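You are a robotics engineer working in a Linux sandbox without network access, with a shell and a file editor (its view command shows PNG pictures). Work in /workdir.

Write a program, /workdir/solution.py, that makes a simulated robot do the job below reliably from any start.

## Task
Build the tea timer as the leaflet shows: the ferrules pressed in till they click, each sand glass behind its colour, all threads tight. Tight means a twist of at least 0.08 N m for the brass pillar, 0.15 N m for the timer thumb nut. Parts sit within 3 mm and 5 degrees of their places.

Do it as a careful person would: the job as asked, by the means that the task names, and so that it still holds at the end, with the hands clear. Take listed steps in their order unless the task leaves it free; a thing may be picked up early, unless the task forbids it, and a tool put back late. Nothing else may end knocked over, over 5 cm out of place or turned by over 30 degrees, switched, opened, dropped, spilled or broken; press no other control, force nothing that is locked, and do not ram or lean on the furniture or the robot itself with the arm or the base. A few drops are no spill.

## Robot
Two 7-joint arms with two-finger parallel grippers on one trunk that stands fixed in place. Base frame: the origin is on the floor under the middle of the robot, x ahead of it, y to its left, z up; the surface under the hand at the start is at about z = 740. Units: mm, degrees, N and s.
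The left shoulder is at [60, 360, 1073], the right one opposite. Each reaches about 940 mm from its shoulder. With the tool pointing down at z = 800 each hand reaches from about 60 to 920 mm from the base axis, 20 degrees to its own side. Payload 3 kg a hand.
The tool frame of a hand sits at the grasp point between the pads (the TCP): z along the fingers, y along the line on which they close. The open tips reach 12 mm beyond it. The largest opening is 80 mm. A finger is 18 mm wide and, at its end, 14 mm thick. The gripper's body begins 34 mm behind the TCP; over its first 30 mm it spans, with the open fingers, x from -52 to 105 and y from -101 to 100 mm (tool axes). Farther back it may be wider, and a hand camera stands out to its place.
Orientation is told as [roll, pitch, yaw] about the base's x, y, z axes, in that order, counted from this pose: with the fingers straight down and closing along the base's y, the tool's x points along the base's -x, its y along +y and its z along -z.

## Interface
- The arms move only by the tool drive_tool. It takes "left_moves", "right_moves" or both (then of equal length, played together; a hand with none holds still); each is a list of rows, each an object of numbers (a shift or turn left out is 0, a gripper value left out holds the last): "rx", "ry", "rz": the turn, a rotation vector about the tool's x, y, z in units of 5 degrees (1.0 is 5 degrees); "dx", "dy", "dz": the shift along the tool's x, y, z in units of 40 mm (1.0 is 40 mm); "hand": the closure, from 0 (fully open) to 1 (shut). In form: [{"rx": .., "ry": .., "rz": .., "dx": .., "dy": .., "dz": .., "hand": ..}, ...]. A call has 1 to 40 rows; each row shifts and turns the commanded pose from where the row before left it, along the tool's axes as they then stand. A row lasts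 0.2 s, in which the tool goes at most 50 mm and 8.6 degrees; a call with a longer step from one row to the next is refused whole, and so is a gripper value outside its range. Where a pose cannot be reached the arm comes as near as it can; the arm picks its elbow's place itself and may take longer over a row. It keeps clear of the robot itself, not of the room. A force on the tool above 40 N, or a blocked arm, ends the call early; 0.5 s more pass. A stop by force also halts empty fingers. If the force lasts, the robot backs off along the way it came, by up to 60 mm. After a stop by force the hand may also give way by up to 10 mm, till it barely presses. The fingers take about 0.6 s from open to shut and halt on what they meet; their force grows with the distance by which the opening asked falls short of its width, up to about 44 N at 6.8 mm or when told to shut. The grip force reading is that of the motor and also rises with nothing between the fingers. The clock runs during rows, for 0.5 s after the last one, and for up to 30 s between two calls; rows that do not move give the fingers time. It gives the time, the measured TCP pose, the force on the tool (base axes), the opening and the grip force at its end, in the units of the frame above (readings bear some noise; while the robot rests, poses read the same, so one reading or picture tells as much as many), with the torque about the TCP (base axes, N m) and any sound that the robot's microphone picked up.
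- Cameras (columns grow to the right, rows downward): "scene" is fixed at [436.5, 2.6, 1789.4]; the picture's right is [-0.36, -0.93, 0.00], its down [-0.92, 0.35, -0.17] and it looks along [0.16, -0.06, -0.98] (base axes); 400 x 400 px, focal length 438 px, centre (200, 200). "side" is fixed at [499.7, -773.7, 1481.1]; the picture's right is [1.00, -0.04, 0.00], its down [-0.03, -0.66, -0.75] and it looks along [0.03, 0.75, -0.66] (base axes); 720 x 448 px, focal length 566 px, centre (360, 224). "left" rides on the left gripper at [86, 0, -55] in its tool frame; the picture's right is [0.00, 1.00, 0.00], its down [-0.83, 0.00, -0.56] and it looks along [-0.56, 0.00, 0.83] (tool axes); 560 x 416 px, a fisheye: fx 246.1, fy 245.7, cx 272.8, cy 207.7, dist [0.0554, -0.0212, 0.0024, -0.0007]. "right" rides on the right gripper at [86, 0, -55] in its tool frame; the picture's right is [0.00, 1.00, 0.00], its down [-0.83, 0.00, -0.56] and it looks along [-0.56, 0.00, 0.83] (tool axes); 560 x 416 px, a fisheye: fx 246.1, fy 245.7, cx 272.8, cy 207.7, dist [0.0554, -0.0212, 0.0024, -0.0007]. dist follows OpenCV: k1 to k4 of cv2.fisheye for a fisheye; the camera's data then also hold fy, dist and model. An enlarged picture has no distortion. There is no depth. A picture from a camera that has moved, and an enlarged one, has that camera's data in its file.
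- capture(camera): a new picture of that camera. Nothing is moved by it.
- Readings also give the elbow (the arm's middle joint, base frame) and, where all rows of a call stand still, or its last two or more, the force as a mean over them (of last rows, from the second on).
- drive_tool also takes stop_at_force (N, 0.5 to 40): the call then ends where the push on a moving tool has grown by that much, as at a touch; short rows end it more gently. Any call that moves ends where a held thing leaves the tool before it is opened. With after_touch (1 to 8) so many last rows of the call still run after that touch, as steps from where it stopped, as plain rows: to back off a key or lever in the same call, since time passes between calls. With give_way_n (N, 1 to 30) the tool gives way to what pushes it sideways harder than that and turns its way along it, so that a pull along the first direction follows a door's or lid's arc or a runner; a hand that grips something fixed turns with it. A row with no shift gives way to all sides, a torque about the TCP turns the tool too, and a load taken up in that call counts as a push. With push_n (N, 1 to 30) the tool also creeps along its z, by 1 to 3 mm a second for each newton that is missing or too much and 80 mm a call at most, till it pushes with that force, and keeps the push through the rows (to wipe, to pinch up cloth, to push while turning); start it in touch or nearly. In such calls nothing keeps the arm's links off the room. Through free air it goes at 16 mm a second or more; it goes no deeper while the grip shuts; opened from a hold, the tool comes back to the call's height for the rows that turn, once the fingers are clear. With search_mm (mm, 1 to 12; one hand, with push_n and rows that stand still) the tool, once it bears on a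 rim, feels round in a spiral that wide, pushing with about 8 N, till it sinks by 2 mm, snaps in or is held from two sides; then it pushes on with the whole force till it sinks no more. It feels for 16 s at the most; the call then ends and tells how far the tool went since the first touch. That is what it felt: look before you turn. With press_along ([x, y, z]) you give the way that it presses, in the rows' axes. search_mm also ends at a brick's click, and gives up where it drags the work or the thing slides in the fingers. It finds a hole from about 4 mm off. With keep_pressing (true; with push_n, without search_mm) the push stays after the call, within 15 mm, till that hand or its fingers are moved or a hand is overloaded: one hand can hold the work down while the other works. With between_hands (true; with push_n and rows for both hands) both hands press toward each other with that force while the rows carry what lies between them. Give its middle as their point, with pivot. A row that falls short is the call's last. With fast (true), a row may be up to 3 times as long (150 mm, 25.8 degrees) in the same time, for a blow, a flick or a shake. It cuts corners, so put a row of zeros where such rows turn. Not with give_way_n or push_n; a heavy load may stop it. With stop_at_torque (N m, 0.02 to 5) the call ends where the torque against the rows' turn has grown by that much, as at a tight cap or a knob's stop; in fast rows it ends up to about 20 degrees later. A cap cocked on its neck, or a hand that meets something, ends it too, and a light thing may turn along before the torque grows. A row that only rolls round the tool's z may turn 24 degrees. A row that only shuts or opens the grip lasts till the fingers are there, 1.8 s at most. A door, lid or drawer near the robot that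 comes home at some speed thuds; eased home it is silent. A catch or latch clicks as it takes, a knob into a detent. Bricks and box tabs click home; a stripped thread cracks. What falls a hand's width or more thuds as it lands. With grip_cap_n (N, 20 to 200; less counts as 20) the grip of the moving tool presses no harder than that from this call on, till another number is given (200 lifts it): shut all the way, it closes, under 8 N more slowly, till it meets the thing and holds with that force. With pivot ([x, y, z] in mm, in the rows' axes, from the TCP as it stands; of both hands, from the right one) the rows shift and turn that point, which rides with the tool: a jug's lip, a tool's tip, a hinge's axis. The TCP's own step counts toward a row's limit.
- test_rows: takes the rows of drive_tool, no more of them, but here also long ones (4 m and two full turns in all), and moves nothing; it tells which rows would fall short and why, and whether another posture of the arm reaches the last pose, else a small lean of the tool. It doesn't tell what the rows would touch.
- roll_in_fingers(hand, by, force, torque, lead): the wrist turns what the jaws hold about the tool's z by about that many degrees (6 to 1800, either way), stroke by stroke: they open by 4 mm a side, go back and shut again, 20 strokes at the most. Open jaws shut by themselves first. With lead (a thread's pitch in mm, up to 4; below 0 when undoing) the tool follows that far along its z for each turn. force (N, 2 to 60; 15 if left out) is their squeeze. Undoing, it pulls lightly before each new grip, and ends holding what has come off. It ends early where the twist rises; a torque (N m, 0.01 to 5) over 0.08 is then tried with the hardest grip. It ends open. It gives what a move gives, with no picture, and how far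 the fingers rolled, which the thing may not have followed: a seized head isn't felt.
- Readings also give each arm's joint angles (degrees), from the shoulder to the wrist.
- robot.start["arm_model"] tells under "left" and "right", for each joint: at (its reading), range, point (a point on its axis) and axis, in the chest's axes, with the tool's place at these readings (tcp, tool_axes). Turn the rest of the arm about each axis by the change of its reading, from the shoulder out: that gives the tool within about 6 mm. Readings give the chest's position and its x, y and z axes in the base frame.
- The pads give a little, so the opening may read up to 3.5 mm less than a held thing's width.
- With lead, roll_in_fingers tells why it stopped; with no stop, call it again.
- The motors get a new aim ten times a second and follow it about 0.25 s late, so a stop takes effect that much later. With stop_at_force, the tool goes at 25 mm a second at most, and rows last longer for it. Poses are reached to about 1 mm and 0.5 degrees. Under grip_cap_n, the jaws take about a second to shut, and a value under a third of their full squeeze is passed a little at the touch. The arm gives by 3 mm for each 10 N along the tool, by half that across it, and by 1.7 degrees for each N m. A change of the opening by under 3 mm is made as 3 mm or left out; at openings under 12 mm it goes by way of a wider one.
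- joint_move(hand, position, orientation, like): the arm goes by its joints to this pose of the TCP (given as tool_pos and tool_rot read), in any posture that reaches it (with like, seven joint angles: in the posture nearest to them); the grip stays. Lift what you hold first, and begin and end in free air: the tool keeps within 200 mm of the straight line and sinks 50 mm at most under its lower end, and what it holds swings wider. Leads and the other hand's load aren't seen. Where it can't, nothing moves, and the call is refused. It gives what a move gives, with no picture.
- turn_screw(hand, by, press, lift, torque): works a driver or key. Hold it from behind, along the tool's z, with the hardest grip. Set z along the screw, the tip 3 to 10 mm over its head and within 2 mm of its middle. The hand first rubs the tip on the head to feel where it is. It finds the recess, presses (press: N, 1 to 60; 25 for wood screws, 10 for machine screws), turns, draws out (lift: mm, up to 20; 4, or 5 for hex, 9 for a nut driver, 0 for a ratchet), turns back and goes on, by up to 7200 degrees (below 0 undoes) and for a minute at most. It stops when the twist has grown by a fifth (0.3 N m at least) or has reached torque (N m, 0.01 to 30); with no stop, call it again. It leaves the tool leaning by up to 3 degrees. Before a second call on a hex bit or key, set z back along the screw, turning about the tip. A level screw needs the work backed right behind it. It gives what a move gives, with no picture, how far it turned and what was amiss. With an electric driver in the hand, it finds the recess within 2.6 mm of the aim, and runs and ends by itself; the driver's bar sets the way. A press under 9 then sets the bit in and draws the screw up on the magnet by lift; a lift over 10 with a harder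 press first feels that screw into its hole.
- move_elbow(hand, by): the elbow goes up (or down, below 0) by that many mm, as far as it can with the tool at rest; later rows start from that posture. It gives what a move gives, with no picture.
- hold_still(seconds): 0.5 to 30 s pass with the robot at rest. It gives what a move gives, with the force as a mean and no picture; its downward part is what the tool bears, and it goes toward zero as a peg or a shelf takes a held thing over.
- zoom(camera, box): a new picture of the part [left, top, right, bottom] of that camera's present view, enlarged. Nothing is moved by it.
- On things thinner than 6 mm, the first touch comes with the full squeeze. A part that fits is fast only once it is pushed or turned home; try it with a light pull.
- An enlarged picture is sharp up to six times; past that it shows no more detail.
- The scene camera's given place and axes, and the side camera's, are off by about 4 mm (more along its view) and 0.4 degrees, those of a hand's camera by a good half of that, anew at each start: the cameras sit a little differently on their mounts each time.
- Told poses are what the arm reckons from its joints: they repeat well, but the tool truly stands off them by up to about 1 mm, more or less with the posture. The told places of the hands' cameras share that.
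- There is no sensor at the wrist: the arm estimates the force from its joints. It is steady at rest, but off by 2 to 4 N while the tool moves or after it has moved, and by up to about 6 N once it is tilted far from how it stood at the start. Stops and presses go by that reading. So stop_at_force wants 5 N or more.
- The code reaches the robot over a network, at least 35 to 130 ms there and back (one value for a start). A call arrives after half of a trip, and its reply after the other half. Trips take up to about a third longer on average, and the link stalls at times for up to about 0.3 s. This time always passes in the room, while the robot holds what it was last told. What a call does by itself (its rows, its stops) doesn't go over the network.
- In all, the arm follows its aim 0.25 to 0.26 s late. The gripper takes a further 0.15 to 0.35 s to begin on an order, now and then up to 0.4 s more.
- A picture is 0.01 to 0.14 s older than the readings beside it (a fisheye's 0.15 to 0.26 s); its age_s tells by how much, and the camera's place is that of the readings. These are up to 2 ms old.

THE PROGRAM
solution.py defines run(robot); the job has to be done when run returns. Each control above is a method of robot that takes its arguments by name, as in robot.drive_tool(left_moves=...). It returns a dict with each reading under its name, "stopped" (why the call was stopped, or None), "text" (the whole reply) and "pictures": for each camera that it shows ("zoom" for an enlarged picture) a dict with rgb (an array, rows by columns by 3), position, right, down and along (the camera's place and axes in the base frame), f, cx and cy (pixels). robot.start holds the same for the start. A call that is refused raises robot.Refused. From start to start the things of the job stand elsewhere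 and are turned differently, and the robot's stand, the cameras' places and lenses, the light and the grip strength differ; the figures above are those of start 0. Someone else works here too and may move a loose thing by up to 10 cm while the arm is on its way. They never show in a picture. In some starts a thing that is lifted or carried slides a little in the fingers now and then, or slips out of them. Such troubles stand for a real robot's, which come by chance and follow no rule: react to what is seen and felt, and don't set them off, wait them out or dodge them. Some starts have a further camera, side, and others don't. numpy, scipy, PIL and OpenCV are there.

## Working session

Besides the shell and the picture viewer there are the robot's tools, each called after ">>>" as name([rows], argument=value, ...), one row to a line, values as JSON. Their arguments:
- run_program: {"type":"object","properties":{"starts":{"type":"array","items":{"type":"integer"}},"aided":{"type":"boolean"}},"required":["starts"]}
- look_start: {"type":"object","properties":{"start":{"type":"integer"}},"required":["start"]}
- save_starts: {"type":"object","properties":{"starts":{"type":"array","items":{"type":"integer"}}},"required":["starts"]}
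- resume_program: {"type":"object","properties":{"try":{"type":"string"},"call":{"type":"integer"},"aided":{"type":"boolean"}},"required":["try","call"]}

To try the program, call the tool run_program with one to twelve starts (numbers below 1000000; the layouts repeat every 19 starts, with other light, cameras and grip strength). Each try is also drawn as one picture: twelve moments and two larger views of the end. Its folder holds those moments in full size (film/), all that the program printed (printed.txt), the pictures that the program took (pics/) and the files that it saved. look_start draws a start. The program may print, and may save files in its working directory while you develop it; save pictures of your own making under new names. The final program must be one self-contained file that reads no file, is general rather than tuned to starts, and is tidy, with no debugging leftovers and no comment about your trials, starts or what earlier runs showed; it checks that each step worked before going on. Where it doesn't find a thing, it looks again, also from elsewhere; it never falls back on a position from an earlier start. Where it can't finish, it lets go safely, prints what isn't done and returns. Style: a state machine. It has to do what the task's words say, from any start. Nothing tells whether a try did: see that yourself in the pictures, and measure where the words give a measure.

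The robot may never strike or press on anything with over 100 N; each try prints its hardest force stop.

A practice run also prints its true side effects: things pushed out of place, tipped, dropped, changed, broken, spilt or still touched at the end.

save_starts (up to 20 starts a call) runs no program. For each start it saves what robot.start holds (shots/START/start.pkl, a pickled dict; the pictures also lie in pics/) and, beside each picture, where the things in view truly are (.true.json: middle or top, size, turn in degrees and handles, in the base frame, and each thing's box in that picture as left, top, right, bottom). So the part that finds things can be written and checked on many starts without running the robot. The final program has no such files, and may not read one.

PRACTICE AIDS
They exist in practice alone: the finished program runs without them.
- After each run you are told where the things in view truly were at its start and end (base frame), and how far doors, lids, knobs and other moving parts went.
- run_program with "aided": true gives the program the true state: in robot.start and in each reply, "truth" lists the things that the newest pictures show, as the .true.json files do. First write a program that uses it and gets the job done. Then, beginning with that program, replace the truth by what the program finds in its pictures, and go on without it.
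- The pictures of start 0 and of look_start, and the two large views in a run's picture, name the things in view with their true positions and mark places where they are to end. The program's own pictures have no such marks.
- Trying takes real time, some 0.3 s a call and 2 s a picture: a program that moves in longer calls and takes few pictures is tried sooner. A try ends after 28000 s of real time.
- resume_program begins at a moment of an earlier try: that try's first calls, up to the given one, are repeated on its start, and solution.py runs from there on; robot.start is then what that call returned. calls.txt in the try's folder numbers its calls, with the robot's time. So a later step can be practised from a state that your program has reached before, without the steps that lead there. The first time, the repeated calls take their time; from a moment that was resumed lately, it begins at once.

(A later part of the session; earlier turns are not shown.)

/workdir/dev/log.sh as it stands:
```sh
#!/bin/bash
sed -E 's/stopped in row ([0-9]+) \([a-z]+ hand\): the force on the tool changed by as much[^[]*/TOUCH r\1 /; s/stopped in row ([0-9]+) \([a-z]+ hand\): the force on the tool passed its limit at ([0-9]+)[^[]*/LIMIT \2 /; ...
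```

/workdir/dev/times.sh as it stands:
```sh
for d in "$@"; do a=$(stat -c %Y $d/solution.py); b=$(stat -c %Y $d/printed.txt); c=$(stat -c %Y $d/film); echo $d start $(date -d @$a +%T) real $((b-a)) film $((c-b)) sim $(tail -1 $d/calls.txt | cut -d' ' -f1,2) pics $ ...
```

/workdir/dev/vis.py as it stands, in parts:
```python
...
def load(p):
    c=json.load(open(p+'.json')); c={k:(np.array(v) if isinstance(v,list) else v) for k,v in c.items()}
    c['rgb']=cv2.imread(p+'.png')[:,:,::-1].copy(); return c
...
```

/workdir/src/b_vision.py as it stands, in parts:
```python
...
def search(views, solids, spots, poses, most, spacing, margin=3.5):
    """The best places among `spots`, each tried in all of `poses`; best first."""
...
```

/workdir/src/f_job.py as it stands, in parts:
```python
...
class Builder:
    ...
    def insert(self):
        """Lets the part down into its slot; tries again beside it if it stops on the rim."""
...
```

View /workdir/runs/013_start5/film.png

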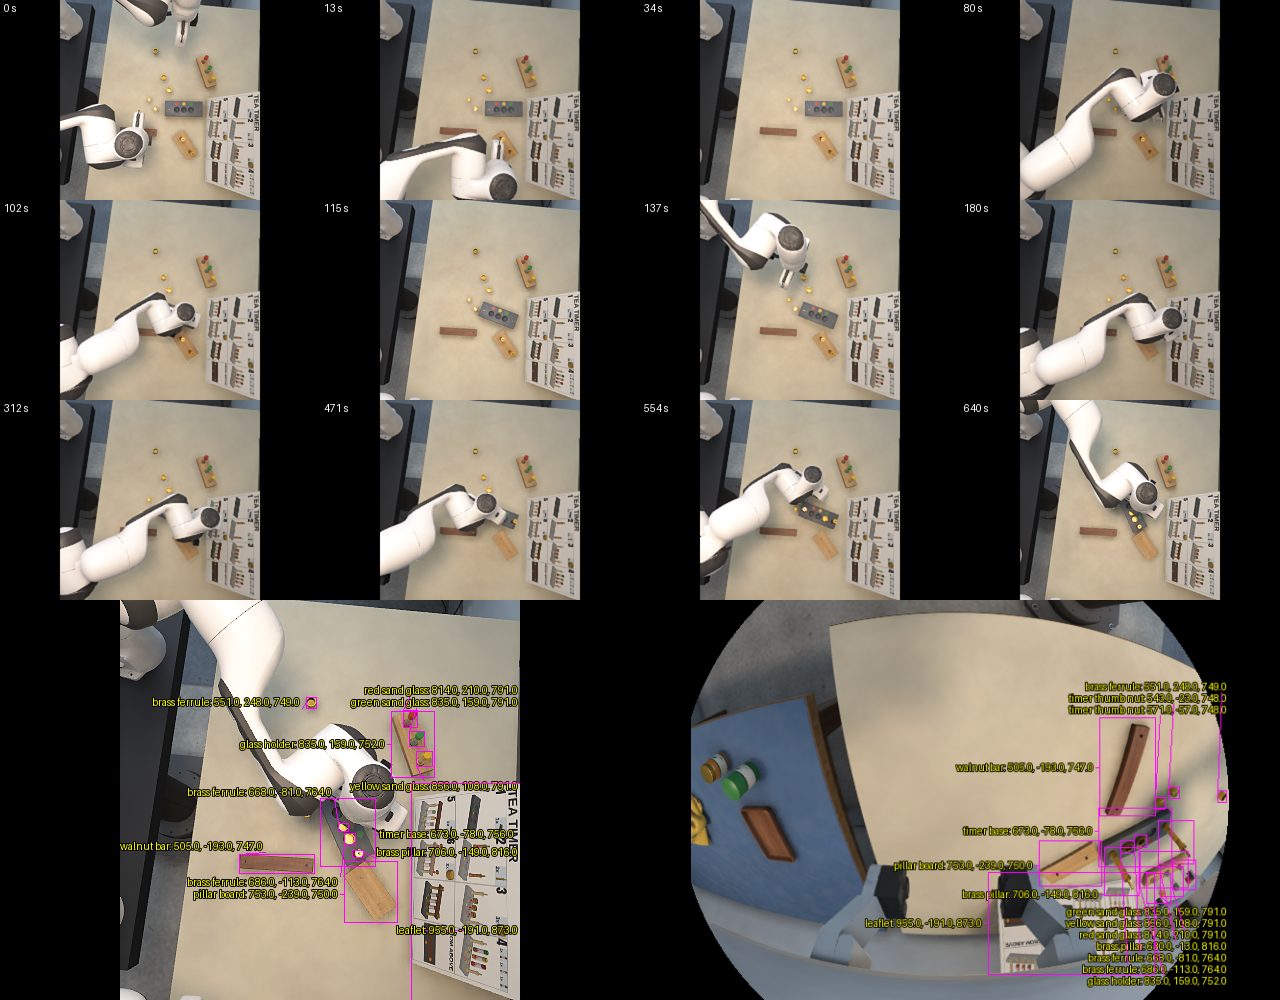

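```bash
cd /workdir; dev/log.sh 013_start8 | grep -v ' base:' | cut -c1-230 | sed -n '1,140p'
```

```text
 #27 33s survey: base(655,104) bar(545,-146) pilla(757,-182) pilla(779,-258) ferru(646,205) ferru(481,142) ferru(581,253) green(739,287) red g(717,338) yello(761,236) nut(723,-56) nut(824,36) board(769,-222) holde(737,287) leafl(9
 #27 33s choose: pillar -78.0 right cost 0 yaw 55 tilt -0
 calib [ 1.02 1.74 0.75 0.05 -0.02 -0.02] rms 0.12 [653.97 106.67] 2.4 TRUE[654.0, 107.0] z740.0 yaw2.0 tilt0
 #50 83s find: [ 758.14 -179.59 749.73] sc0.83 TRUE[758.0, -180.0] z750.0 yaw-75.0 tilt0
 #59 96s hold: foot [-2.04 -0. 80.76] -> [-2.18 -0.25 80.89] turn [-0.09 -0.27 -0. ] gap 17.1 sc0.78,0.80 est [574.97 108.99 898.51] TRUE[575.0, 109.0] z899.0 yaw-68.0 tilt0
 #65 108 drive p[573.2, 107.3, 846.5] F[0.4, 0.2, 2.6] gap 17.5 TOUCH r9 
 #66 109s insert: -> INSPECT foot z 765.7 off [1.56 0.22]
 #71 112s inspect: -> SCREW right [574.91 108.8 765.48] tilt 0.1 sc0.95,0.96,0.61,0.61,0.62,0.62 TRUE[574.0, 109.0] z766.0 yaw-68.0 tilt0
 #75 180 roll_ p[574.1, 108.1, 843.1] F[0.1, 0.7, 0.9] gap 28.3 1040.0 
 #76 225 roll_ p[574.4, 108.0, 842.0] F[-1.1, 0.3, 0.6] gap 28.3 395.0 TIGHT 
pillar fitted
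 #81 230s inspect: -> CHOOSE right [574.73 107.98 762.02] tilt 0.2 sc0.96,0.96,0.60,0.61,0.62,0.14 TRUE[574.0, 108.0] z762.0 yaw-67.0 tilt0
 #81 230s choose: pillar 78.0 right cost 7 yaw 30 tilt 22
 #85 235s find: [ 778.67 -256.58 749.71] sc0.90 TRUE[778.0, -257.0] z750.0 yaw-75.0 tilt0
 #94 249s hold: foot [31.6 0. 75.23] -> [30.41 -0.01 78.19] turn [-0.09 -1.57 -0.01] gap 17.1 sc0.82,0.70 est [732.38 119.57 897.71] TRUE[731.0, 118.0] z900.0 yaw-67.0 tilt1
 #100 260 drive p[731.5, 118.7, 847.4] F[1.3, 1.7, 2.3] gap 17.1 TOUCH r9 
 #101 262s insert: -> INSPECT foot z 763.6 off [-1.13 0.72]
inspect: the right arm did not arrive: out of reach
 #133 301s survey: base(654,105) bar(543,-145) ferru(480,142) ferru(644,206) ferru(580,254) green(739,288) red g(717,338) yello(760,237) nut(722,-55) nut(824,38) board(770,-218) holde(737,287) leafl(990,120) -> INSPECT
 calib [-1.54 2.33 2.7 -0.03 -0.12 -0.02] rms 0.17 [654.35 106.31] 3.7 TRUE[654.0, 107.0] z740.0 yaw3.0 tilt0
 #156 351s inspect: -> SCREW left [731.9 116.92 765.11] tilt 0.1 sc0.95,0.95,0.52,0.52,0.36,0.37 TRUE[731.0, 117.0] z766.0 yaw-67.0 tilt0
 #160 419 roll_ p[731.0, 118.4, 840.9] F[-0.4, 0.7, -0.2] gap 28.3 1090.0 
 #161 454 roll_ p[731.0, 118.3, 840.3] F[-1.0, 0.5, -0.1] gap 28.3 312.0 TIGHT 
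pillar fitted
 #166 460s inspect: -> CHOOSE left [731.97 117.47 761.17] tilt 0.1 sc0.94,0.94,0.58,0.58,0.27,0.27 TRUE[731.0, 118.0] z762.0 yaw-66.0 tilt0
 #166 460s choose: ferrule -37 left cost 21 yaw -30 tilt -0
 #170 469s find: [581.1 255.48 740.66] sc0.79 TRUE[580.0, 256.0] z740.0 yaw2.0 tilt0
 #179 483s hold: foot [-0.07 -0. 21.04] -> [-0.09 -0.71 21.09] turn [0.69 0.3 0. ] gap 25.9 sc0.85,0.84 est [617.38 109.39 898.51] TRUE[616.0, 110.0] z898.0 yaw62.0 tilt0
 #185 494 drive p[617.4, 110.4, 778.0] F[-0.9, 0.2, 0.2] gap 25.9 TOUCH r9 
 #186 495s insert: -> INSPECT foot z 756.9 off [-0.67 0.28]
 #191 502s inspect: -> PRESS left [617.96 109.4 756.75] tilt 0.1 sc0.99,0.99,0.57,0.57,0.57 TRUE[617.0, 110.0] z756.0 yaw62.0 tilt0
 #195 510 drive p[617.9, 110.2, 785.7] F[0.5, 0.6, 0.1] gap 0.0 TOUCH r12 ['heard: snap']
ferrule fitted
 #201 518s inspect: -> CHOOSE left [617.79 109.55 755.11] tilt 0.1 sc0.99,0.99,0.51,0.51,0.51 TRUE[616.0, 110.0] z755.0 yaw62.0 tilt0
 #201 518s choose: ferrule 0 left cost 8 yaw -45 tilt -0
 #206 527s find: [482.54 144.46 740.67] sc0.78 TRUE[482.0, 145.0] z740.0 yaw80.0 tilt0
 #215 541s hold: foot [-0.51 -0. 21.53] -> [-0.13 -0.48 21.69] turn [ 0.48 0.32 -0. ] gap 25.9 sc0.83,0.75 est [654.14 112.12 899.61] TRUE[653.0, 112.0] z899.0 yaw164.0 tilt0
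 #221 552 drive p[653.8, 113.1, 780.0] F[-1.0, 0.4, 1.3] gap 25.9 TOUCH r7 
 #222 553s insert: -> INSPECT foot z 758.3 off [0.11 0.57]
 #227 561s inspect: -> PRESS left [654.22 112.64 756.86] tilt 0.0 sc0.99,0.99,0.95,0.95,0.95 TRUE[653.0, 113.0] z756.0 yaw164.0 tilt0
 #231 570 drive p[654.9, 111.8, 786.6] F[-2.2, 1.2, 2.9] gap 0.0 TOUCH r13 
 #233 574 drive p[654.9, 112.8, 785.1] F[0.0, 0.7, 3.8] gap 0.0 LIMIT 41 ['heard: snap']
ferrule fitted
 #239 582s inspect: -> CHOOSE left [654.32 111.92 755.38] tilt 0.0 sc0.98,0.98,0.94,0.94,0.94 TRUE[653.0, 113.0] z755.0 yaw163.0 tilt0
 #239 582s choose: ferrule 37 left cost 22 yaw 0 tilt -0
 #244 589s find: [647.44 207.08 740.64] sc0.82 TRUE[647.0, 208.0] z740.0 yaw-99.0 tilt0
 #253 606s hold: foot [-0.4 -0. 21.26] -> [ 1.54 0.01 21.35] turn [-0. 0.8 0. ] gap 25.9 sc0.89,0.88 est [692.07 113.43 898.45] TRUE[691.0, 114.0] z898.0 yaw60.0 tilt0
 #259 617 drive p[689.6, 115.0, 781.7] F[-0.5, 1.4, -0.1] gap 25.9 TOUCH r7 
 #260 619 drive p[689.6, 115.3, 778.2] F[-0.3, 0.9, 0.7] gap 25.9 TOUCH r5 
 #261 620s insert: -> INSPECT foot z 756.8 off [-0.06 0.31]
 #266 627s inspect: -> PRESS left [690.78 114.56 757.25] tilt 0.1 sc0.99,0.99,0.49,0.49,0.49 TRUE[690.0, 115.0] z756.0 yaw59.0 tilt0
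 #270 636 drive p[691.4, 114.9, 785.6] F[-1.5, 0.3, -0.3] gap 0.0 TOUCH r13 ['heard: snap']
ferrule fitted
 #276 643s inspect: -> CHOOSE left [691.11 114.62 755.51] tilt 0.1 sc0.98,0.98,0.58,0.58,0.58 TRUE[690.0, 115.0] z755.0 yaw59.0 tilt0
 #276 643s choose: green glass -37 left cost 0 yaw -40 tilt -0
 #281 651s find: [739.87 289.59 746.23] sc0.95 TRUE[739.0, 290.0] z746.0 yaw-66.0 tilt0
 #290 665s hold: foot [-0.69 0. 81.66] -> [ 0.39 0.2 80.8 ] turn [-0.24 0.47 0. ] gap 19.9 sc0.80,0.78 est [615.4 108.69 899.8 ] TRUE[615.0, 109.0] z899.0 yaw-17.0 tilt0
 #296 675 drive p[617.2, 108.6, 853.9] F[-1.0, 0.2, -0.6] gap 19.9 TOUCH r6 
 #297 677 drive p[617.2, 108.6, 853.8] F[-1.1, 0.2, -0.7] gap 19.9 TOUCH r4 
 #298 678s insert: -> ALIGN foot z 788.2 off [ 0.53 -0.97]
 #302 681s hold: foot [ 0.39 0.2 80.8 ] -> [ 0.55 0.05 80.36] turn [-0.01 -0.17 0. ] gap 19.9 sc0.79,0.79 est [616.14 109.48 899.94] TRUE[616.0, 110.0] z899.0 yaw-18.0 tilt0
 #308 691 drive p[617.5, 109.4, 853.8] F[-1.1, 1.3, -0.3] gap 19.9 TOUCH r6 
 #309 692 drive p[617.6, 109.4, 853.8] F[-1.2, 1.7, -0.2] gap 19.9 TOUCH r3 
 #310 693s insert: -> ALIGN foot z 787.9 off [ 0.11 -0.41]
 #314 696s hold: foot [ 0.55 0.05 80.36] -> [ 1. 0.21 80.5 ] turn [-0.13 0. 0. ] gap 19.9 sc0.78,0.78 est [616.88 108.66 899.69] TRUE[617.0, 109.0] z898.0 yaw-18.0 tilt0
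 #320 706 drive p[617.7, 108.7, 854.6] F[-1.5, 1.3, 1.6] gap 19.9 TOUCH r4 
 #321 708 drive p[617.7, 108.7, 854.5] F[-1.6, 1.1, 1.5] gap 19.9 TOUCH r4 
 #322 709s insert: -> ALIGN foot z 789.1 off [ 0.47 -1.45]
 #326 712s hold: foot [ 1. 0.21 80.5 ] -> [ 1.44 -0.47 80.25] turn [0.39 0.35 0. ] gap 19.9 sc0.76,0.76 est [617.74 109.15 899.65] TRUE[618.0, 110.0] z898.0 yaw-13.0 tilt0
 #332 722 drive p[618.5, 109.4, 854.2] F[0.1, 1.7, -0.7] gap 19.9 TOUCH r5 
 #333 723 drive p[618.3, 109.4, 853.9] F[0.1, 1.7, -0.9] gap 19.9 TOUCH r4 
 #334 724s insert: -> ALIGN foot z 788.3 off [-0.58 -0.72]
 #338 727s hold: foot [ 1.44 -0.47 80.25] -> [ 1.34 0.02 80.26] turn [-0.31 -0.12 -0. ] gap 19.9 sc0.76,0.76 est [618.05 109.56 899.53] TRUE[618.0, 110.0] z898.0 yaw-18.0 tilt0
 #344 737 drive p[620.0, 109.7, 855.0] F[-1.4, 1.4, -0.6] gap 19.9 TOUCH r5 
 #345 738 drive p[620.0, 109.7, 855.0] F[-1.7, 1.2, -0.6] gap 19.9 TOUCH r4 
 #346 740s insert: -> ALIGN foot z 789.6 off [-1.9 -0.2]
 #350 742s hold: foot [ 1.34 0.02 80.26] -> [ 1.65 0.01 80.27] turn [-0.03 0.26 -0. ] gap 19.9 sc0.79,0.79 est [616.97 109.57 899.63] TRUE[618.0, 110.0] z898.0 yaw-19.0 tilt1
 #356 754 drive p[617.2, 109.7, 840.8] F[-1.9, 2.1, -0.9] gap 19.9 TOUCH r14 
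 #357 755s insert: -> INSPECT foot z 760.5 off [ 1.48 -0.14]
green glass fitted
 #362 759s inspect: -> CHOOSE left [617.51 109.41 759.75] tilt 0.4 sc1.00,1.00,0.84,0.84,0.84,0.26,0.23 TRUE[616.0, 110.0] z759.0 yaw-19.0 tilt0
 #362 759s choose: yellow glass 0 left cost 1 yaw -40 tilt -0
 #366 763s find: [761.99 239.62 746.35] sc0.96 TRUE[761.0, 240.0] z746.0 yaw-66.0 tilt0
 #375 777s hold: foot [-0.12 0. 82.05] -> [ 0.34 -0.88 81.99] turn [0.49 0.41 0. ] gap 19.9 sc0.74,0.74 est [654.79 111.57 899.82] TRUE[654.0, 113.0] z899.0 yaw-12.0 tilt0
 #381 789 drive p[654.4, 113.0, 841.3] F[-1.4, 1.0, -0.7] gap 19.9 TOUCH r14 
 #382 790s insert: -> INSPECT foot z 759.3 off [-0.25 -0.09]
yellow glass fitted
 #387 794s inspect: -> CHOOSE left [654.49 112.2 759.7 ] tilt 0.1 sc1.00,1.00,0.84,0.84,0.33,0.31,0.29 TRUE[654.0, 113.0] z759.0 yaw-12.0 tilt0
 #387 794s choose: red glass 37 left cost 1 yaw -20 tilt -0
 #391 798s find: [717.54 339.94 746.33] sc0.94 TRUE[717.0, 341.0] z746.0 yaw-66.0 tilt0
 #400 815s hold: foot [ 0.77 -0. 83.27] -> [ 4.07 -0.12 81.67] turn [ 0.22 -0.7 0. ] gap 19.6 sc0.67,0.80 est [695.92 115.58 901.54] TRUE[694.0, 116.0] z900.0 yaw133.0 tilt1
 #406 827 drive p[688.2, 115.6, 843.0] F[-1.7, 0.7, -0.3] gap 19.2 TOUCH r15 
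 #407 829 drive p[688.1, 115.4, 843.0] F[-1.6, 0.8, -0.3] gap 19.2 TOUCH r4 
 #408 830s insert: -> INSPECT foot z 761.4 off [ 2.04 -0.15]
red glass fitted
 #413 834s inspect: -> CHOOSE left [691.16 115.23 759.78] tilt 0.2 sc0.99,0.99,0.83,0.83,0.83,0.30,0.27 TRUE[690.0, 115.0] z759.0 yaw127.0 tilt0
 #413 834s choose: bar 0 left cost 5 yaw -72 tilt -0
 #417 842s find: [ 543.87 -144.19 740.04] sc0.84 TRUE[543.0, -144.0] z740.0 yaw-72.0 tilt0
solution.py:222: RuntimeWarning: invalid value encountered in divide
 return total / np.maximum(seen, 0.6 * min(len(views), 2.2) * due)
 #426 857s hold: foot [ 0.39 -0. 12.36] -> [ 0.21 0. 12.42] turn [ 0. -0.15 -0.01] gap 35.7 sc0.68,nan est [650.42 166.99 901.78] TRUE[650.0, 167.0] z902.0 yaw4.0 tilt0
 #432 869 drive p[654.2, 112.4, 858.2] F[-1.1, 1.6, -0.8] gap 35.7 TOUCH r23 
 #433 870s insert: -> INSPECT foot z 845.8 off [-0.06 0.18]
bar fitted
 #438 874s inspect: -> CHOOSE left [654.16 112.13 844.05] tilt 0.0 sc0.76,0.76,0.76,0.73,0.01,0.00,0.00,0.00 TRUE[653.0, 113.0] z844.0 yaw4.0 tilt0
 #438 874s choose: nut -78.0 right cost 2 yaw 45 tilt -0
 #444 887s find: [723.05 -53.88 740.03] sc0.84 TRUE[723.0, -53.0] z740.0 yaw69.0 tilt0
 #453 901s hold: foot [ 0.15 0. 13.87] -> [ 1.15 -0.03 14.94] turn [ 0. -0.28 -0. ] gap 21.0 sc0.43,0.31 est [578.11 104.73 897.46] TRUE[579.0, 106.0] z898.0 yaw88.0 tilt0
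 #459 907 drive p[578.6, 107.8, 884.3] F[1.1, -0.6, 1.9] gap 21.0 TOUCH r6 
 #460 908 drive p[578.7, 107.8, 884.3] F[1.1, -1.0, 2.0] gap 21.0 TOUCH r4 
 #461 909s insert: -> ALIGN foot z 884.1 off [-0.33 -1.72]
 #465 912s hold: foot [ 1.15 -0.03 14.94] -> [ 1.19 -0.06 14.93] turn [ 0.01 -0.21 0. ] gap 21.0 sc0.36,0.41 est [575.52 107.63 899.38] TRUE[577.0, 109.0] z900.0 yaw88.0 tilt1
 #471 918 drive p[576.4, 108.4, 883.6] F[-0.4, 0.5, 3.4] gap 21.0 TOUCH r6 
 #472 919 drive p[576.3, 108.5, 883.4] F[-0.4, 0.1, 3.7] gap 21.0 TOUCH r4 
 #473 921s insert: -> ALIGN foot z 883.4 off [0.38 0.68]
 #477 923s hold: foot [ 1.19 -0.06 14.93] -> [ 1.45 -0.08 15.21] turn [-0.01 -0.17 -0. ] gap 21.0 sc0.38,0.29 est [574.95 107.2 899.7 ] TRUE[576.0, 109.0] z901.0 yaw88.0 tilt1
 #483 929 drive p[576.2, 108.3, 883.2] F[0.7, -0.8, 2.2] gap 21.0 TOUCH r7 
 #484 931 drive p[576.1, 108.3, 883.2] F[0.7, -0.9, 2.6] gap 21.0 TOUCH r4 
 #485 932s insert: -> ALIGN foot z 883.1 off [ 1.09 -0.09]
 #489 934s hold: foot [ 1.45 -0.08 15.21] -> [ 1.43 -0.11 15.11] turn [ 0. -0.4 0. ] gap 21.0 sc0.42,0.40 est [575.08 107.44 900.61] TRUE[576.0, 109.0] z901.0 yaw88.0 tilt1
 #495 941 drive p[577.7, 108.6, 884.4] F[-0.1, -0.3, 2.4] gap 21.0 TOUCH r7 
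 #496 942 drive p[577.8, 108.7, 884.4] F[0.2, -0.6, 3.1] gap 21.0 TOUCH r4 
 #497 943s insert: -> ALIGN foot z 884.2 off [ 0.83 -0.79]
 #501 946s hold: foot [ 1.43 -0.11 15.11] -> [ 1.2 -0.09 14.83] turn [-0.01 -0.38 -0. ] gap 21.0 sc0.37,0.26 est [576.49 107.09 899.4 ] TRUE[578.0, 109.0] z900.0 yaw88.0 tilt1
 #507 952 drive p[576.4, 108.8, 883.7] F[-0.2, -0.4, 2.2] gap 21.0 TOUCH r6 
 #508 954 drive p[576.3, 108.7, 883.5] F[0.2, -0.4, 2.0] gap 21.0 TOUCH r4 
 #509 955s insert: -> ALIGN foot z 884.2 off [0.87 0.02]
 #513 957s hold: foot [ 1.2 -0.09 14.83] -> [ 1.21 -0.1 14.75] turn [-0.01 -0.36 -0. ] gap 21.0 sc0.42,0.44 est [575.36 107.1 899.98] TRUE[577.0, 109.0] z900.0 yaw87.0 tilt1
 #519 964 drive p[575.9, 109.2, 883.6] F[-0.3, -0.9, 3.7] gap 21.0 TOUCH r8 
 #520 965 drive p[575.9, 109.1, 883.4] F[-0.5, -0.9, 4.6] gap 21.0 TOUCH r4 
 #521 966s insert: -> ALIGN foot z 883.9 off [1.06 0.83]
 #525 969s hold: foot [ 1.21 -0.1 14.75] -> [ 1.35 -0.1 14.82] turn [-0.03 -0.39 -0. ] gap 21.0 sc0.41,0.38 est [574.93 107.33 900.53] TRUE[576.0, 109.0] z901.0 yaw88.0 tilt2
 #531 975 drive p[576.0, 108.5, 882.8] F[-1.0, 0.4, 2.6] gap 21.0 TOUCH r7 
 #532 976 drive p[575.9, 108.5, 882.8] F[-1.2, 0.6, 2.8] gap 21.0 TOUCH r4 
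 #533 978s insert: -> ALIGN foot z 883.5 off [1.74 0.34]
 #537 980s hold: foot [ 1.35 -0.1 14.82] -> [ 1.11 -0.08 14.49] turn [-0.02 -0.34 0. ] gap 21.0 sc0.40,0.35 est [575.96 107.03 900.26] TRUE[577.0, 109.0] z900.0 yaw88.0 tilt2
 #543 986 drive p[577.9, 108.7, 884.1] F[0.4, 0.3, 2.1] gap 21.0 TOUCH r6 
 #544 988 drive p[578.0, 108.8, 884.1] F[0.7, -0.5, 1.7] gap 21.0 TOUCH r4 
insert: the nut does not go into its slot
 #545 989 drive p[577.9, 108.8, 884.1] F[0.4, 0.4, 2.4] gap 35.0 ['heard: thud']
```

```bash
cd /workdir; dev/log.sh 013_start17 | grep -E 'hold:|left the tool|choose|survey|^[a-z]' | cut -c1-250 | head -40
```

```text
 #27 34s survey: base(769,-51) bar(550,-198) pilla(790,-296) pilla(822,-224) ferru(661,186) ferru(563,104) ferru(584,275) green(821,130) red g(843,180) yello(795,80) nut(546,-63) nut(699,79) board(810,-261) holde(820,128) leafl(1050,20) -> MOVE_BASE
move_base: the right arm did not arrive: out of reach
 #84 131s survey: base(767,-50) bar(552,-196) pilla(791,-294) pilla(823,-221) ferru(661,187) ferru(563,105) ferru(585,277) green(820,132) red g(841,181) yello(795,81) nut(547,-62) nut(699,81) board(812,-259) holde(819,128) leafl(1050,20) -> MOVE_BASE
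 #125 210s survey: base(695,-85) bar(552,-196) pilla(791,-294) pilla(824,-221) ferru(585,274) ferru(661,186) ferru(565,104) green(821,129) red g(844,180) yello(798,80) nut(700,80) nut(548,-62) board(810,-259) holde(819,129) leafl(1050,20) -> CHOOSE
 #125 210s choose: pillar -78.0 right cost 2 yaw 25 tilt -0
 #138 247s hold: foot [ 0.27 -0. 82.28] -> [-0.12 -1.77 81.83] turn [ 1.17 -0.04 0. ] gap 17.4 sc0.88,0.88 est [773.47 -81.36 902.47] TRUE[773.0, -81.0] z902.0 yaw-97.0 tilt1
pillar fitted
 #160 379s choose: pillar 78.0 right cost 3 yaw 30 tilt -0
 #173 396s hold: foot [ 0.32 0. 80.81] -> [-0.07 0.43 80.48] turn [-0.4 -0.25 -0. ] gap 17.4 sc0.87,0.91 est [617.49 -99.98 899.72] TRUE[618.0, -100.0] z899.0 yaw-62.0 tilt1
pillar fitted
 #195 522s choose: ferrule -37 right cost 21 yaw 65 tilt -0
 #206 541 drive p[597.4, 66.4, 920.6] F[-0.5, -0.8, 0.3] gap 0.0 stopped in row 4 (right hand): the held thing left the tool; the commanded pose is now the measured one ['heard: thud']
align: the right arm did not arrive: stopped in row 4 (right hand): the held thing left the tool; the commanded pose is now the measured one
 #235 578s survey: base(694,-85) bar(552,-196) ferru(662,186) ferru(574,66) ferru(585,276) green(819,131) red g(843,181) yello(795,81) nut(700,81) nut(548,-62) board(811,-259) holde(813,132) leafl(1050,20) -> CHOOSE
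 #235 578s choose: ferrule -37 right cost 21 yaw 60 tilt -0
 #248 618s hold: foot [ 0.55 -0. 20.84] -> [ 0.88 0.31 20.96] turn [-0.26 0.21 0. ] gap 26.0 sc0.90,0.90 est [732.82 -85.96 898.44] TRUE[733.0, -86.0] z899.0 yaw120.0 tilt180
press: the ferrule did not click
 #298 693s survey: base(694,-85) bar(552,-196) ferru(661,186) ferru(585,276) green(819,131) red g(841,181) yello(795,81) nut(546,-62) nut(699,80) board(811,-259) holde(819,131) leafl(1050,20) -> INSPECT
press: the ferrule did not click
 #340 779s survey: base(695,-85) bar(552,-196) ferru(585,274) ferru(662,187) green(821,130) red g(844,180) yello(797,80) nut(700,80) nut(548,-61) board(809,-259) holde(820,128) leafl(1050,20) -> INSPECT
press: the ferrule did not click
 #382 871s survey: base(694,-85) bar(552,-196) ferru(662,185) ferru(585,276) green(822,129) red g(845,182) yello(796,81) nut(547,-61) nut(699,80) board(810,-259) holde(819,128) leafl(1050,20) -> INSPECT
press: the ferrule did not click
 #424 951s survey: base(695,-85) bar(552,-196) ferru(661,185) ferru(585,274) green(820,128) red g(841,181) yello(796,81) nut(547,-61) nut(699,80) board(811,-258) holde(818,128) leafl(1050,20) -> INSPECT
press: the ferrule did not click
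 #466 1034s survey: base(695,-84) bar(552,-196) ferru(586,275) ferru(662,186) green(821,130) red g(844,180) yello(796,81) nut(701,81) nut(547,-62) board(811,-258) holde(820,129) leafl(1050,20) -> INSPECT
press: the ferrule did not click
 #508 1120s survey: base(695,-84) bar(552,-195) ferru(662,186) ferru(585,277) green(820,130) red g(841,181) yello(795,80) nut(547,-61) nut(700,81) board(811,-259) holde(819,128) leafl(1050,20) -> INSPECT
press: the ferrule did not click
 #550 1202s survey: base(695,-85) bar(552,-196) ferru(585,275) ferru(662,185) green(821,130) red g(844,180) yello(798,79) nut(700,80) nut(547,-61) board(809,-259) holde(820,128) leafl(1050,20) -> INSPECT
press: the ferrule did not click
 #592 1282s survey: base(695,-85) bar(552,-196) ferru(662,185) ferru(585,275) green(819,131) red g(845,179) yello(796,81) nut(548,-62) nut(701,81) board(811,-259) holde(817,128) leafl(1050,20) -> INSPECT
press: the ferrule did not click
 #634 1366s survey: base(694,-85) bar(552,-196) ferru(661,185) ferru(585,275) green(819,131) red g(841,181) yello(796,82) nut(547,-61) nut(699,80) board(812,-260) holde(819,129) leafl(1050,20) -> INSPECT
press: the ferrule did not click
 #676 1447s survey: base(695,-85) bar(552,-196) ferru(585,274) ferru(662,186) green(821,130) red g(843,180) yello(796,81) nut(701,80) nut(547,-62) board(810,-258) holde(819,128) leafl(1050,20) -> INSPECT
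press: the ferrule did not click
```

```bash
cd /workdir; dev/log.sh 013_start8 | grep -v ' base:' | cut -c1-250 | sed -n '141,200p' | grep -v drive; python - <<'E'
import pickle
v=pickle.load(open('runs/013_start8/views.pkl','rb'))
for x in v:
    if x['n']>=438 and x['n']<470 or x['n']>545 and x['caller']!='survey': print(x['n'],x['caller'],x['state'],x['side'],x['step'])
E
ls runs/013_start8/pics | tail -5; ls runs/013_start8/pics | wc -l
```

```text
 #573 1026s survey: base(655,106) nut(561,369) nut(822,39) board(769,-219) holde(737,289) leafl(990,120) -> CHOOSE
 #573 1026s choose: nut -78.0 left cost 2 yaw -20 tilt -0
 #577 1044s find: [559.89 370.4 739.71] sc0.74 TRUE[561.0, 370.0] z740.0 yaw-107.0 tilt180
grasp: the left arm did not arrive: stopped in row 7 (left hand): the held thing left the tool; the commanded pose is now the measured one
 #611 1092s survey: base(655,106) nut(822,40) nut(563,376) board(769,-219) holde(741,287) leafl(990,120) -> CHOOSE
 #611 1092s choose: nut -78.0 left cost 2 yaw -20 tilt -0
 #615 1111s find: [561.8 376.58 739.57] sc0.76 TRUE[563.0, 376.0] z740.0 yaw-104.0 tilt180
 #624 1125s hold: foot [-0.82 0. 17.53] -> [ 8.15 0.09 11.62] turn [-0.1 6.03 -0. ] gap 20.6 sc0.33,0.69 est [567.6 103.74 906.09] TRUE[577.0, 108.0] z901.0 yaw-59.0 tilt180
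 #632 1133s insert: -> ALIGN foot z 887.8 off [-2.56 0.51]
 #636 1136s hold: foot [ 8.15 0.09 11.62] -> [ 7.88 -0.01 11.2 ] turn [-0.01 0.21 -0.01] gap 20.6 sc0.57,0.63 est [577.2 107.21 903.32] TRUE[586.0, 112.0] z899.0 yaw-51.0 tilt174
 #644 1144s insert: -> ALIGN foot z 887.5 off [-3.11 0.29]
 #648 1147s hold: foot [ 7.88 -0.01 11.2 ] -> [ 9.67 -0.08 10.87] turn [-0.02 6.36 -0. ] gap 20.6 sc0.56,0.64 est [575.27 106.21 902.55] TRUE[585.0, 112.0] z898.0 yaw-50.0 tilt173
 #656 1155s insert: -> ALIGN foot z 887.0 off [-4.88 0.02]
 #660 1164s hold: foot [ 9.67 -0.08 10.87] -> [10.77 -0.13 12.38] turn [ 0.03 0.81 -0. ] gap 20.6 sc0.59,0.59 est [577.73 107.09 900.6 ] TRUE[567.0, 112.0] z898.0 yaw77.0 tilt178
 #668 1172s insert: -> ALIGN foot z 887.2 off [-7.14 -0.8 ]
 #672 1180s hold: foot [10.77 -0.13 12.38] -> [10.41 -0.15 12.05] turn [-0.02 0.64 0. ] gap 20.6 sc0.63,0.70 est [577.18 107.3 900.96] TRUE[588.0, 112.0] z898.0 yaw-52.0 tilt179
 #679 1188s insert: -> INSPECT foot z 861.3 off [-1.61 0.14]
 #684 1192s inspect: -> GRASP left [576.98 107.14 872.53] tilt 0.1 sc0.96,0.97,0.05,0.17,0.16,0.36 TRUE[588.0, 112.0] z859.0 yaw-52.0 tilt180
grasp: the nut is not in the fingers
 #717 1236s survey: base(654,106) nut(824,38) board(769,-218) holde(737,288) leafl(990,120) -> CHOOSE
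 #717 1236s choose: nut -78.0 left cost 13 yaw 0 tilt 22
 #721 1259s find: [823.49 39.06 740.12] sc0.91 TRUE[823.0, 40.0] z740.0 yaw-120.0 tilt0
 #730 1273s hold: foot [ 6.8 -0. 16.43] -> [-4.03 -0.06 27.7 ] turn [ -0.06 -13. 0.01] gap 21.0 sc0.21,0.64 est [589.05 111.82 892.15] TRUE[576.0, 106.0] z898.0 yaw-96.0 tilt1
 #737 1281s insert: -> INSPECT foot z 861.1 off [-0.61 0.02]
 #742 1284s inspect: -> GRASP left [576.81 107.04 872.24] tilt 0.1 sc0.97,0.97,0.06,0.15,0.17,0.36 TRUE[588.0, 113.0] z859.0 yaw-52.0 tilt180
grasp: the nut is not in the fingers
 #775 1327s survey: base(655,107) nut(458,169) board(769,-219) holde(737,289) leafl(990,120) -> CHOOSE
 #775 1327s choose: nut -78.0 right cost 2 yaw 100 tilt -0
find: the right arm did not arrive: out of reach
survey: the right arm did not arrive: out of reach
 #809 1395s survey: base(654,106) nut(458,169) board(769,-218) holde(737,289) leafl(990,120) -> CHOOSE
 #809 1395s choose: nut -78.0 right cost 2 yaw 100 tilt -0
 #813 1422s find: [458.06 168.61 739.83] sc0.87 TRUE[458.0, 168.0] z740.0 yaw-1.0 tilt90
grasp: the right arm did not arrive: stopped in row 7 (right hand): the held thing left the tool; the commanded pose is now the measured one
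 #847 1472s survey: base(654,107) nut(462,172) board(769,-219) holde(740,287) leafl(990,120) -> CHOOSE
 #847 1472s choose: nut -78.0 right cost 2 yaw 95 tilt -0
 #851 1504s find: [461.46 171.12 739.97] sc0.85 TRUE[462.0, 170.0] z738.0 yaw9.0 tilt90
 #860 1517s hold: foot [ 0.33 0. 16.33] -> [ 0.89 -0.03 16.97] turn [ 0. -0.02 -0. ] gap 21.0 sc0.37,0.42 est [576.36 105.84 898.52] TRUE[577.0, 105.0] z896.0 yaw-24.0 tilt87
 #868 1525s insert: -> ALIGN foot z 889.6 off [-0.47 -0.81]
 #872 1528s hold: foot [ 0.89 -0.03 16.97] -> [ 7.8 0.07 10.8 ] turn [-0.09 5.47 0. ] gap 21.0 sc0.37,0.48 est [572.89 100.79 905.83] TRUE[576.0, 106.0] z897.0 yaw-25.0 tilt88
insert: the right arm did not arrive: TOUCH r3 
 #907 1571s survey: base(655,106) board(769,-218) holde(739,288) leafl(990,120) -> CHOOSE
choose: no nut is seen within reach
 #934 1618s survey: base(655,107) board(770,-219) holde(737,289) leafl(990,120) -> CHOOSE
438 measure_base inspect left ('bar', 0)
444 find find right ('nut', np.float64(-78.0))
453 measure_hold align right ('nut', np.float64(-78.0))
456 measure_base align right ('nut', np.float64(-78.0))
465 measure_hold align right ('nut', np.float64(-78.0))
468 measure_base align right ('nut', np.float64(-78.0))
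577 find find left ('nut', np.float64(-78.0))
615 find find left ('nut', np.float64(-78.0))
624 measure_hold align left ('nut', np.float64(-78.0))
627 measure_base align left ('nut', np.float64(-78.0))
636 measure_hold align left ('nut', np.float64(-78.0))
639 measure_base align left ('nut', np.float64(-78.0))
648 measure_hold align left ('nut', np.float64(-78.0))
651 measure_base align left ('nut', np.float64(-78.0))
660 measure_hold align left ('nut', np.float64(-78.0))
663 measure_base align left ('nut', np.float64(-78.0))
672 measure_hold align left ('nut', np.float64(-78.0))
675 measure_base align left ('nut', np.float64(-78.0))
684 measure_base inspect left ('nut', np.float64(-78.0))
721 find find left ('nut', np.float64(-78.0))
730 measure_hold align left ('nut', np.float64(-78.0))
733 measure_base align left ('nut', np.float64(-78.0))
742 measure_base inspect left ('nut', np.float64(-78.0))
813 find find right ('nut', np.float64(-78.0))
851 find find right ('nut', np.float64(-78.0))
860 measure_hold align right ('nut', np.float64(-78.0))
863 measure_base align right ('nut', np.float64(-78.0))
872 measure_hold align right ('nut', np.float64(-78.0))
875 measure_base align right ('nut', np.float64(-78.0))
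990_right.png
993_right.json
993_right.png
998_left.json
998_left.png
410
```

```bash
cd /workdir; cat dev/m.py; python dev/m.py view/a.png 4 400 runs/013_start8/pics/{444,453,456,577,624,813,860,684}_*.png; ls runs/013_start1/pics | sed -n '60,100p' | tr '\n' ' '; ls runs/013_start17/pics | grep png | sed -n '55,75p' | tr '\n' ' '
```

```text
import sys, cv2, numpy as np
# usage: m.py out cols cell files...
out=sys.argv[1]; cols=int(sys.argv[2]); cell=int(sys.argv[3]); fs=sys.argv[4:]
ims=[]
for f in fs:
    im=cv2.imread(f); h,w=im.shape[:2]; s=cell/w
    im=cv2.resize(im,(cell,int(h*s)),interpolation=cv2.INTER_CUBIC if s>1 else cv2.INTER_AREA)
    cv2.putText(im,f.split('/')[-1][:-4],(3,14),0,0.45,(255,0,255),1)
    ims.append(im)
rows=[]
for i in range(0,len(ims),cols):
    r=ims[i:i+cols]; H=max(a.shape[0] for a in r)
    row=np.zeros((H,cols*cell,3),np.uint8)
    for j,a in enumerate(r): row[:a.shape[0],j*cell:(j+1)*cell]=a
    rows.append(row)
cv2.imwrite(out,np.vstack(rows))
155_zoom.png 166_zoom.json 166_zoom.png 176_zoom.json 176_zoom.png 182_zoom.json 182_zoom.png 195_scene.json 195_scene.png 198_right.json 198_right.png 201_right.json 201_right.png 204_right.json 204_right.png 209_left.json 209_left.png 212_left.json 212_left.png 215_left.json 215_left.png 223_zoom.json 223_zoom.png 230_scene.json 230_scene.png 233_right.json 233_right.png 236_right.json 236_right.png 239_right.json 239_right.png 244_left.json 244_left.png 247_left.json 247_left.png 250_left.json 250_left.png 257_zoom.json 257_zoom.png 264_scene.json 264_scene.png 294_zoom.png 311_scene.png 314_right.png 317_right.png 320_right.png 325_left.png 328_left.png 331_left.png 338_zoom.png 354_scene.png 357_right.png 360_right.png 363_right.png 368_left.png 371_left.png 374_left.png 381_zoom.png 397_scene.png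 400_right.png 403_right.png 406_right.png [ WARN:0@0.018] global loadsave.cpp:275 findDecoder imread_('runs/013_start8/pics/444_*.png'): can't open/read file: check file path/integrity
Traceback (most recent call last):
  File "/workdir/dev/m.py", line 6, in <module>
    im=cv2.imread(f); h,w=im.shape[:2]; s=cell/w
                          ^^^^^^^^
AttributeError: 'NoneType' object has no attribute 'shape'
```

View /workdir/view/a.png

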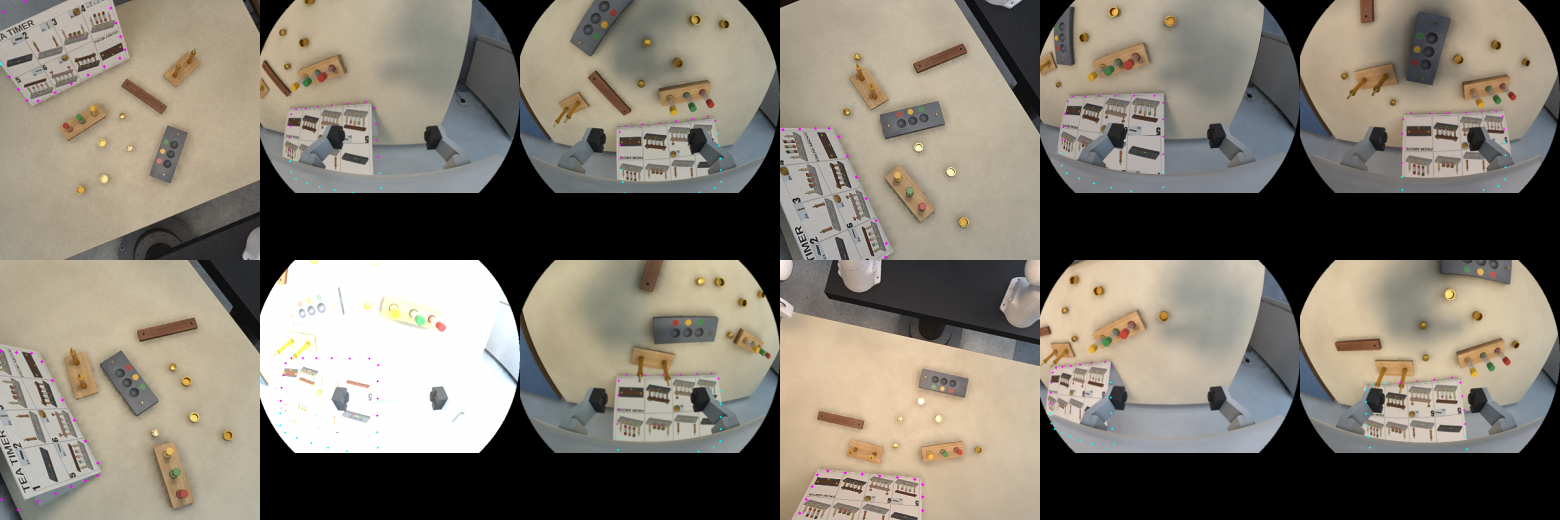

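```bash
cd /workdir; cat > dev/ld.py <<'E'
import pickle, glob, re, cv2, numpy as np, os
def load(run):
    d='/workdir/runs/'+run
    v=pickle.load(open(d+'/views.pkl','rb'))
    fs=sorted([f for f in glob.glob(d+'/pics/*.png') if not re.search('_(scene|side)',f) and not os.path.basename(f).startswith('000_')],key=lambda f:int(os.path.basename(f).split('_')[0]))
    if len(fs)!=len(v): print('count',len(fs),len(v))
    for x,f in zip(v,fs): x['file']=f
    return v
def rgb(x): return cv2.imread(x['file'])[...,::-1].copy()
def mont(ims,cols,cell,out,labels=None):
    rows=[];o=[]
    for i,im in enumerate(ims):
        h,w=im.shape[:2]; s=cell/w
        im=cv2.resize(np.ascontiguousarray(im[...,::-1]),(cell,int(h*s)),interpolation=cv2.INTER_CUBIC if s>1 else cv2.INTER_AREA)
        if labels: cv2.putText(im,str(labels[i]),(3,14),0,0.45,(255,0,255),1)
        o.append(im)
    for i in range(0,len(o),cols):
        r=o[i:i+cols]; H=max(a.shape[0] for a in r)
        row=np.zeros((H,cols*cell,3),np.uint8)
        for j,a in enumerate(r): row[:a.shape[0],j*cell:(j+1)*cell]=a
        rows.append(row)
    cv2.imwrite('/workdir/view/'+out,np.vstack(rows))
E
python - <<'E'
import sys; sys.path.insert(0,'dev')
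from ld import *
v=load('013_start8'); s=[x for x in v if x['n'] in (444,453,456,577,624,813,860,684)]
v=load('013_start1'); s+=[x for x in v if x['caller']=='find'][2:6:1][1:3]
v=load('013_start17'); s+=[x for x in v if x['caller'] in('find','measure_hold') and 235<x['n']<250]
print([rgb(x).shape for x in s])
mont([rgb(x) for x in s],4,380,'a.png',[f"{x['n']} {x['caller']}" for x in s])
E
```

```text
Traceback (most recent call last):
  File "<stdin>", line 5, in <module>
  File "/workdir/dev/ld.py", line 4, in load
    v=pickle.load(open(d+'/views.pkl','rb'))
                  ~~~~^^^^^^^^^^^^^^^^^^^^^
FileNotFoundError: [Errno 2] No such file or directory: '/workdir/runs/013_start17/views.pkl'
```

View /workdir/view/a.png

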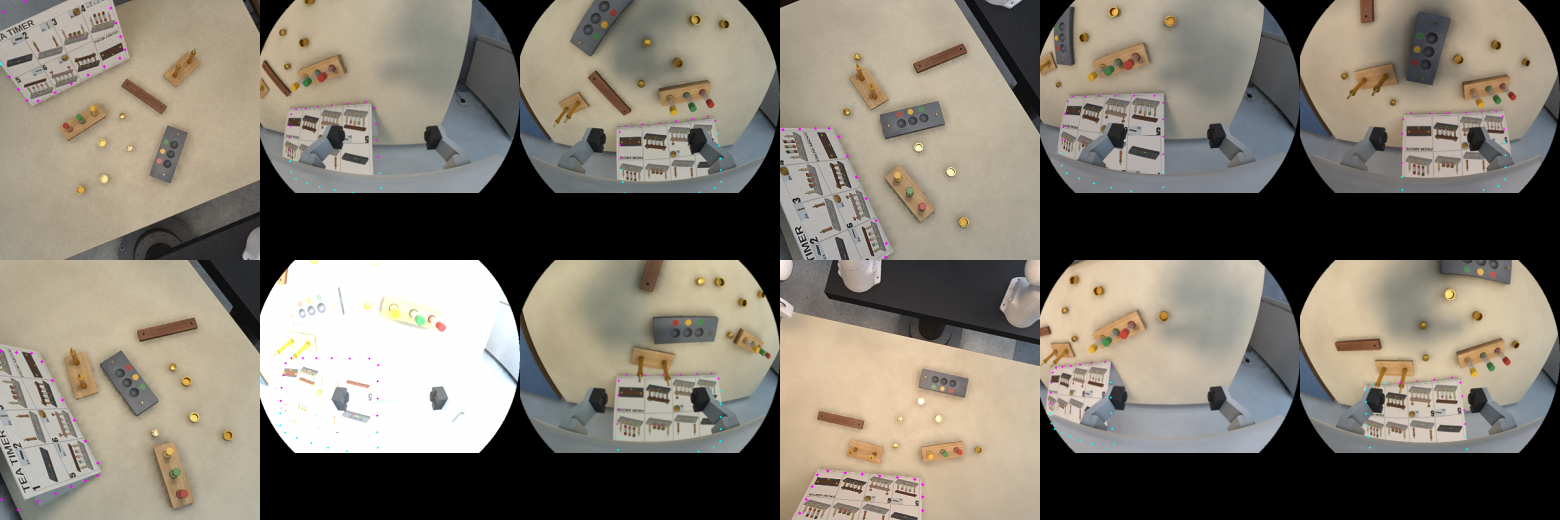

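```bash
cd /workdir; rm view/a.png; ls runs/013_start17/pics | grep -c png; ls runs/013_start17/pics | grep zoom.png | sort -n | tr '\n' ' ' | cut -c1-700; python - <<'E'
import sys; sys.path.insert(0,'dev')
from ld import *
v=load('013_start8'); s=[x for x in v if x['n'] in (444,453,456,577,624,813,860,684)]
v=load('013_start1'); s+=[x for x in v if x['caller']=='find'][3:6]
print([(x['n'],x['file'][-12:],rgb(x).shape) for x in s])
mont([rgb(x) for x in s],4,380,'a.png',[f"{x['n']} {x['caller']}" for x in s])
E
```

```text
142
036_zoom.png 041_zoom.png 044_zoom.png 048_zoom.png 051_zoom.png 055_zoom.png 060_zoom.png 105_zoom.png 152_zoom.png 162_zoom.png 165_zoom.png 175_zoom.png 187_zoom.png 191_zoom.png 201_zoom.png 204_zoom.png 213_zoom.png 226_zoom.png 230_zoom.png 272_zoom.png 281_zoom.png 284_zoom.png 294_zoom.png 338_zoom.png 381_zoom.png 424_zoom.png 467_zoom.png 510_zoom.png 552_zoom.png 595_zoom.png 638_zoom.png 681_zoom.png 724_zoom.png 
[(444, '481_zoom.png', (560, 560, 3)), (453, '490_zoom.png', (560, 560, 3)), (456, '493_zoom.png', (560, 560, 3)), (577, '616_zoom.png', (560, 560, 3)), (624, '665_zoom.png', (560, 560, 3)), (684, '726_zoom.png', (560, 560, 3)), (813, '856_zoom.png', (560, 560, 3)), (860, '904_zoom.png', (560, 560, 3)), (157, '182_zoom.png', (560, 560, 3)), (196, '223_zoom.png', (560, 560, 3)), (229, '257_zoom.png', (560, 560, 3))]
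```

```bash
cd /workdir; python - <<'E'
import sys; sys.path.insert(0,'dev')
from ld import *
v=load('013_start8'); s=[x for x in v if x['n'] in (444,453,456,577,624,813,860)]
v=load('013_start1'); s+=[x for x in v if x['caller']=='find'][3:5]
ims=[rgb(x) for x in s]; lab=[f"{x['n']} {x['caller']}" for x in s]
for n in (272,281,294):
    ims.append(cv2.imread(f'runs/013_start17/pics/{n}_zoom.png')[...,::-1]); lab.append(n)
mont(ims,4,380,'a.png',lab)
E
```

```text
(no output)
```

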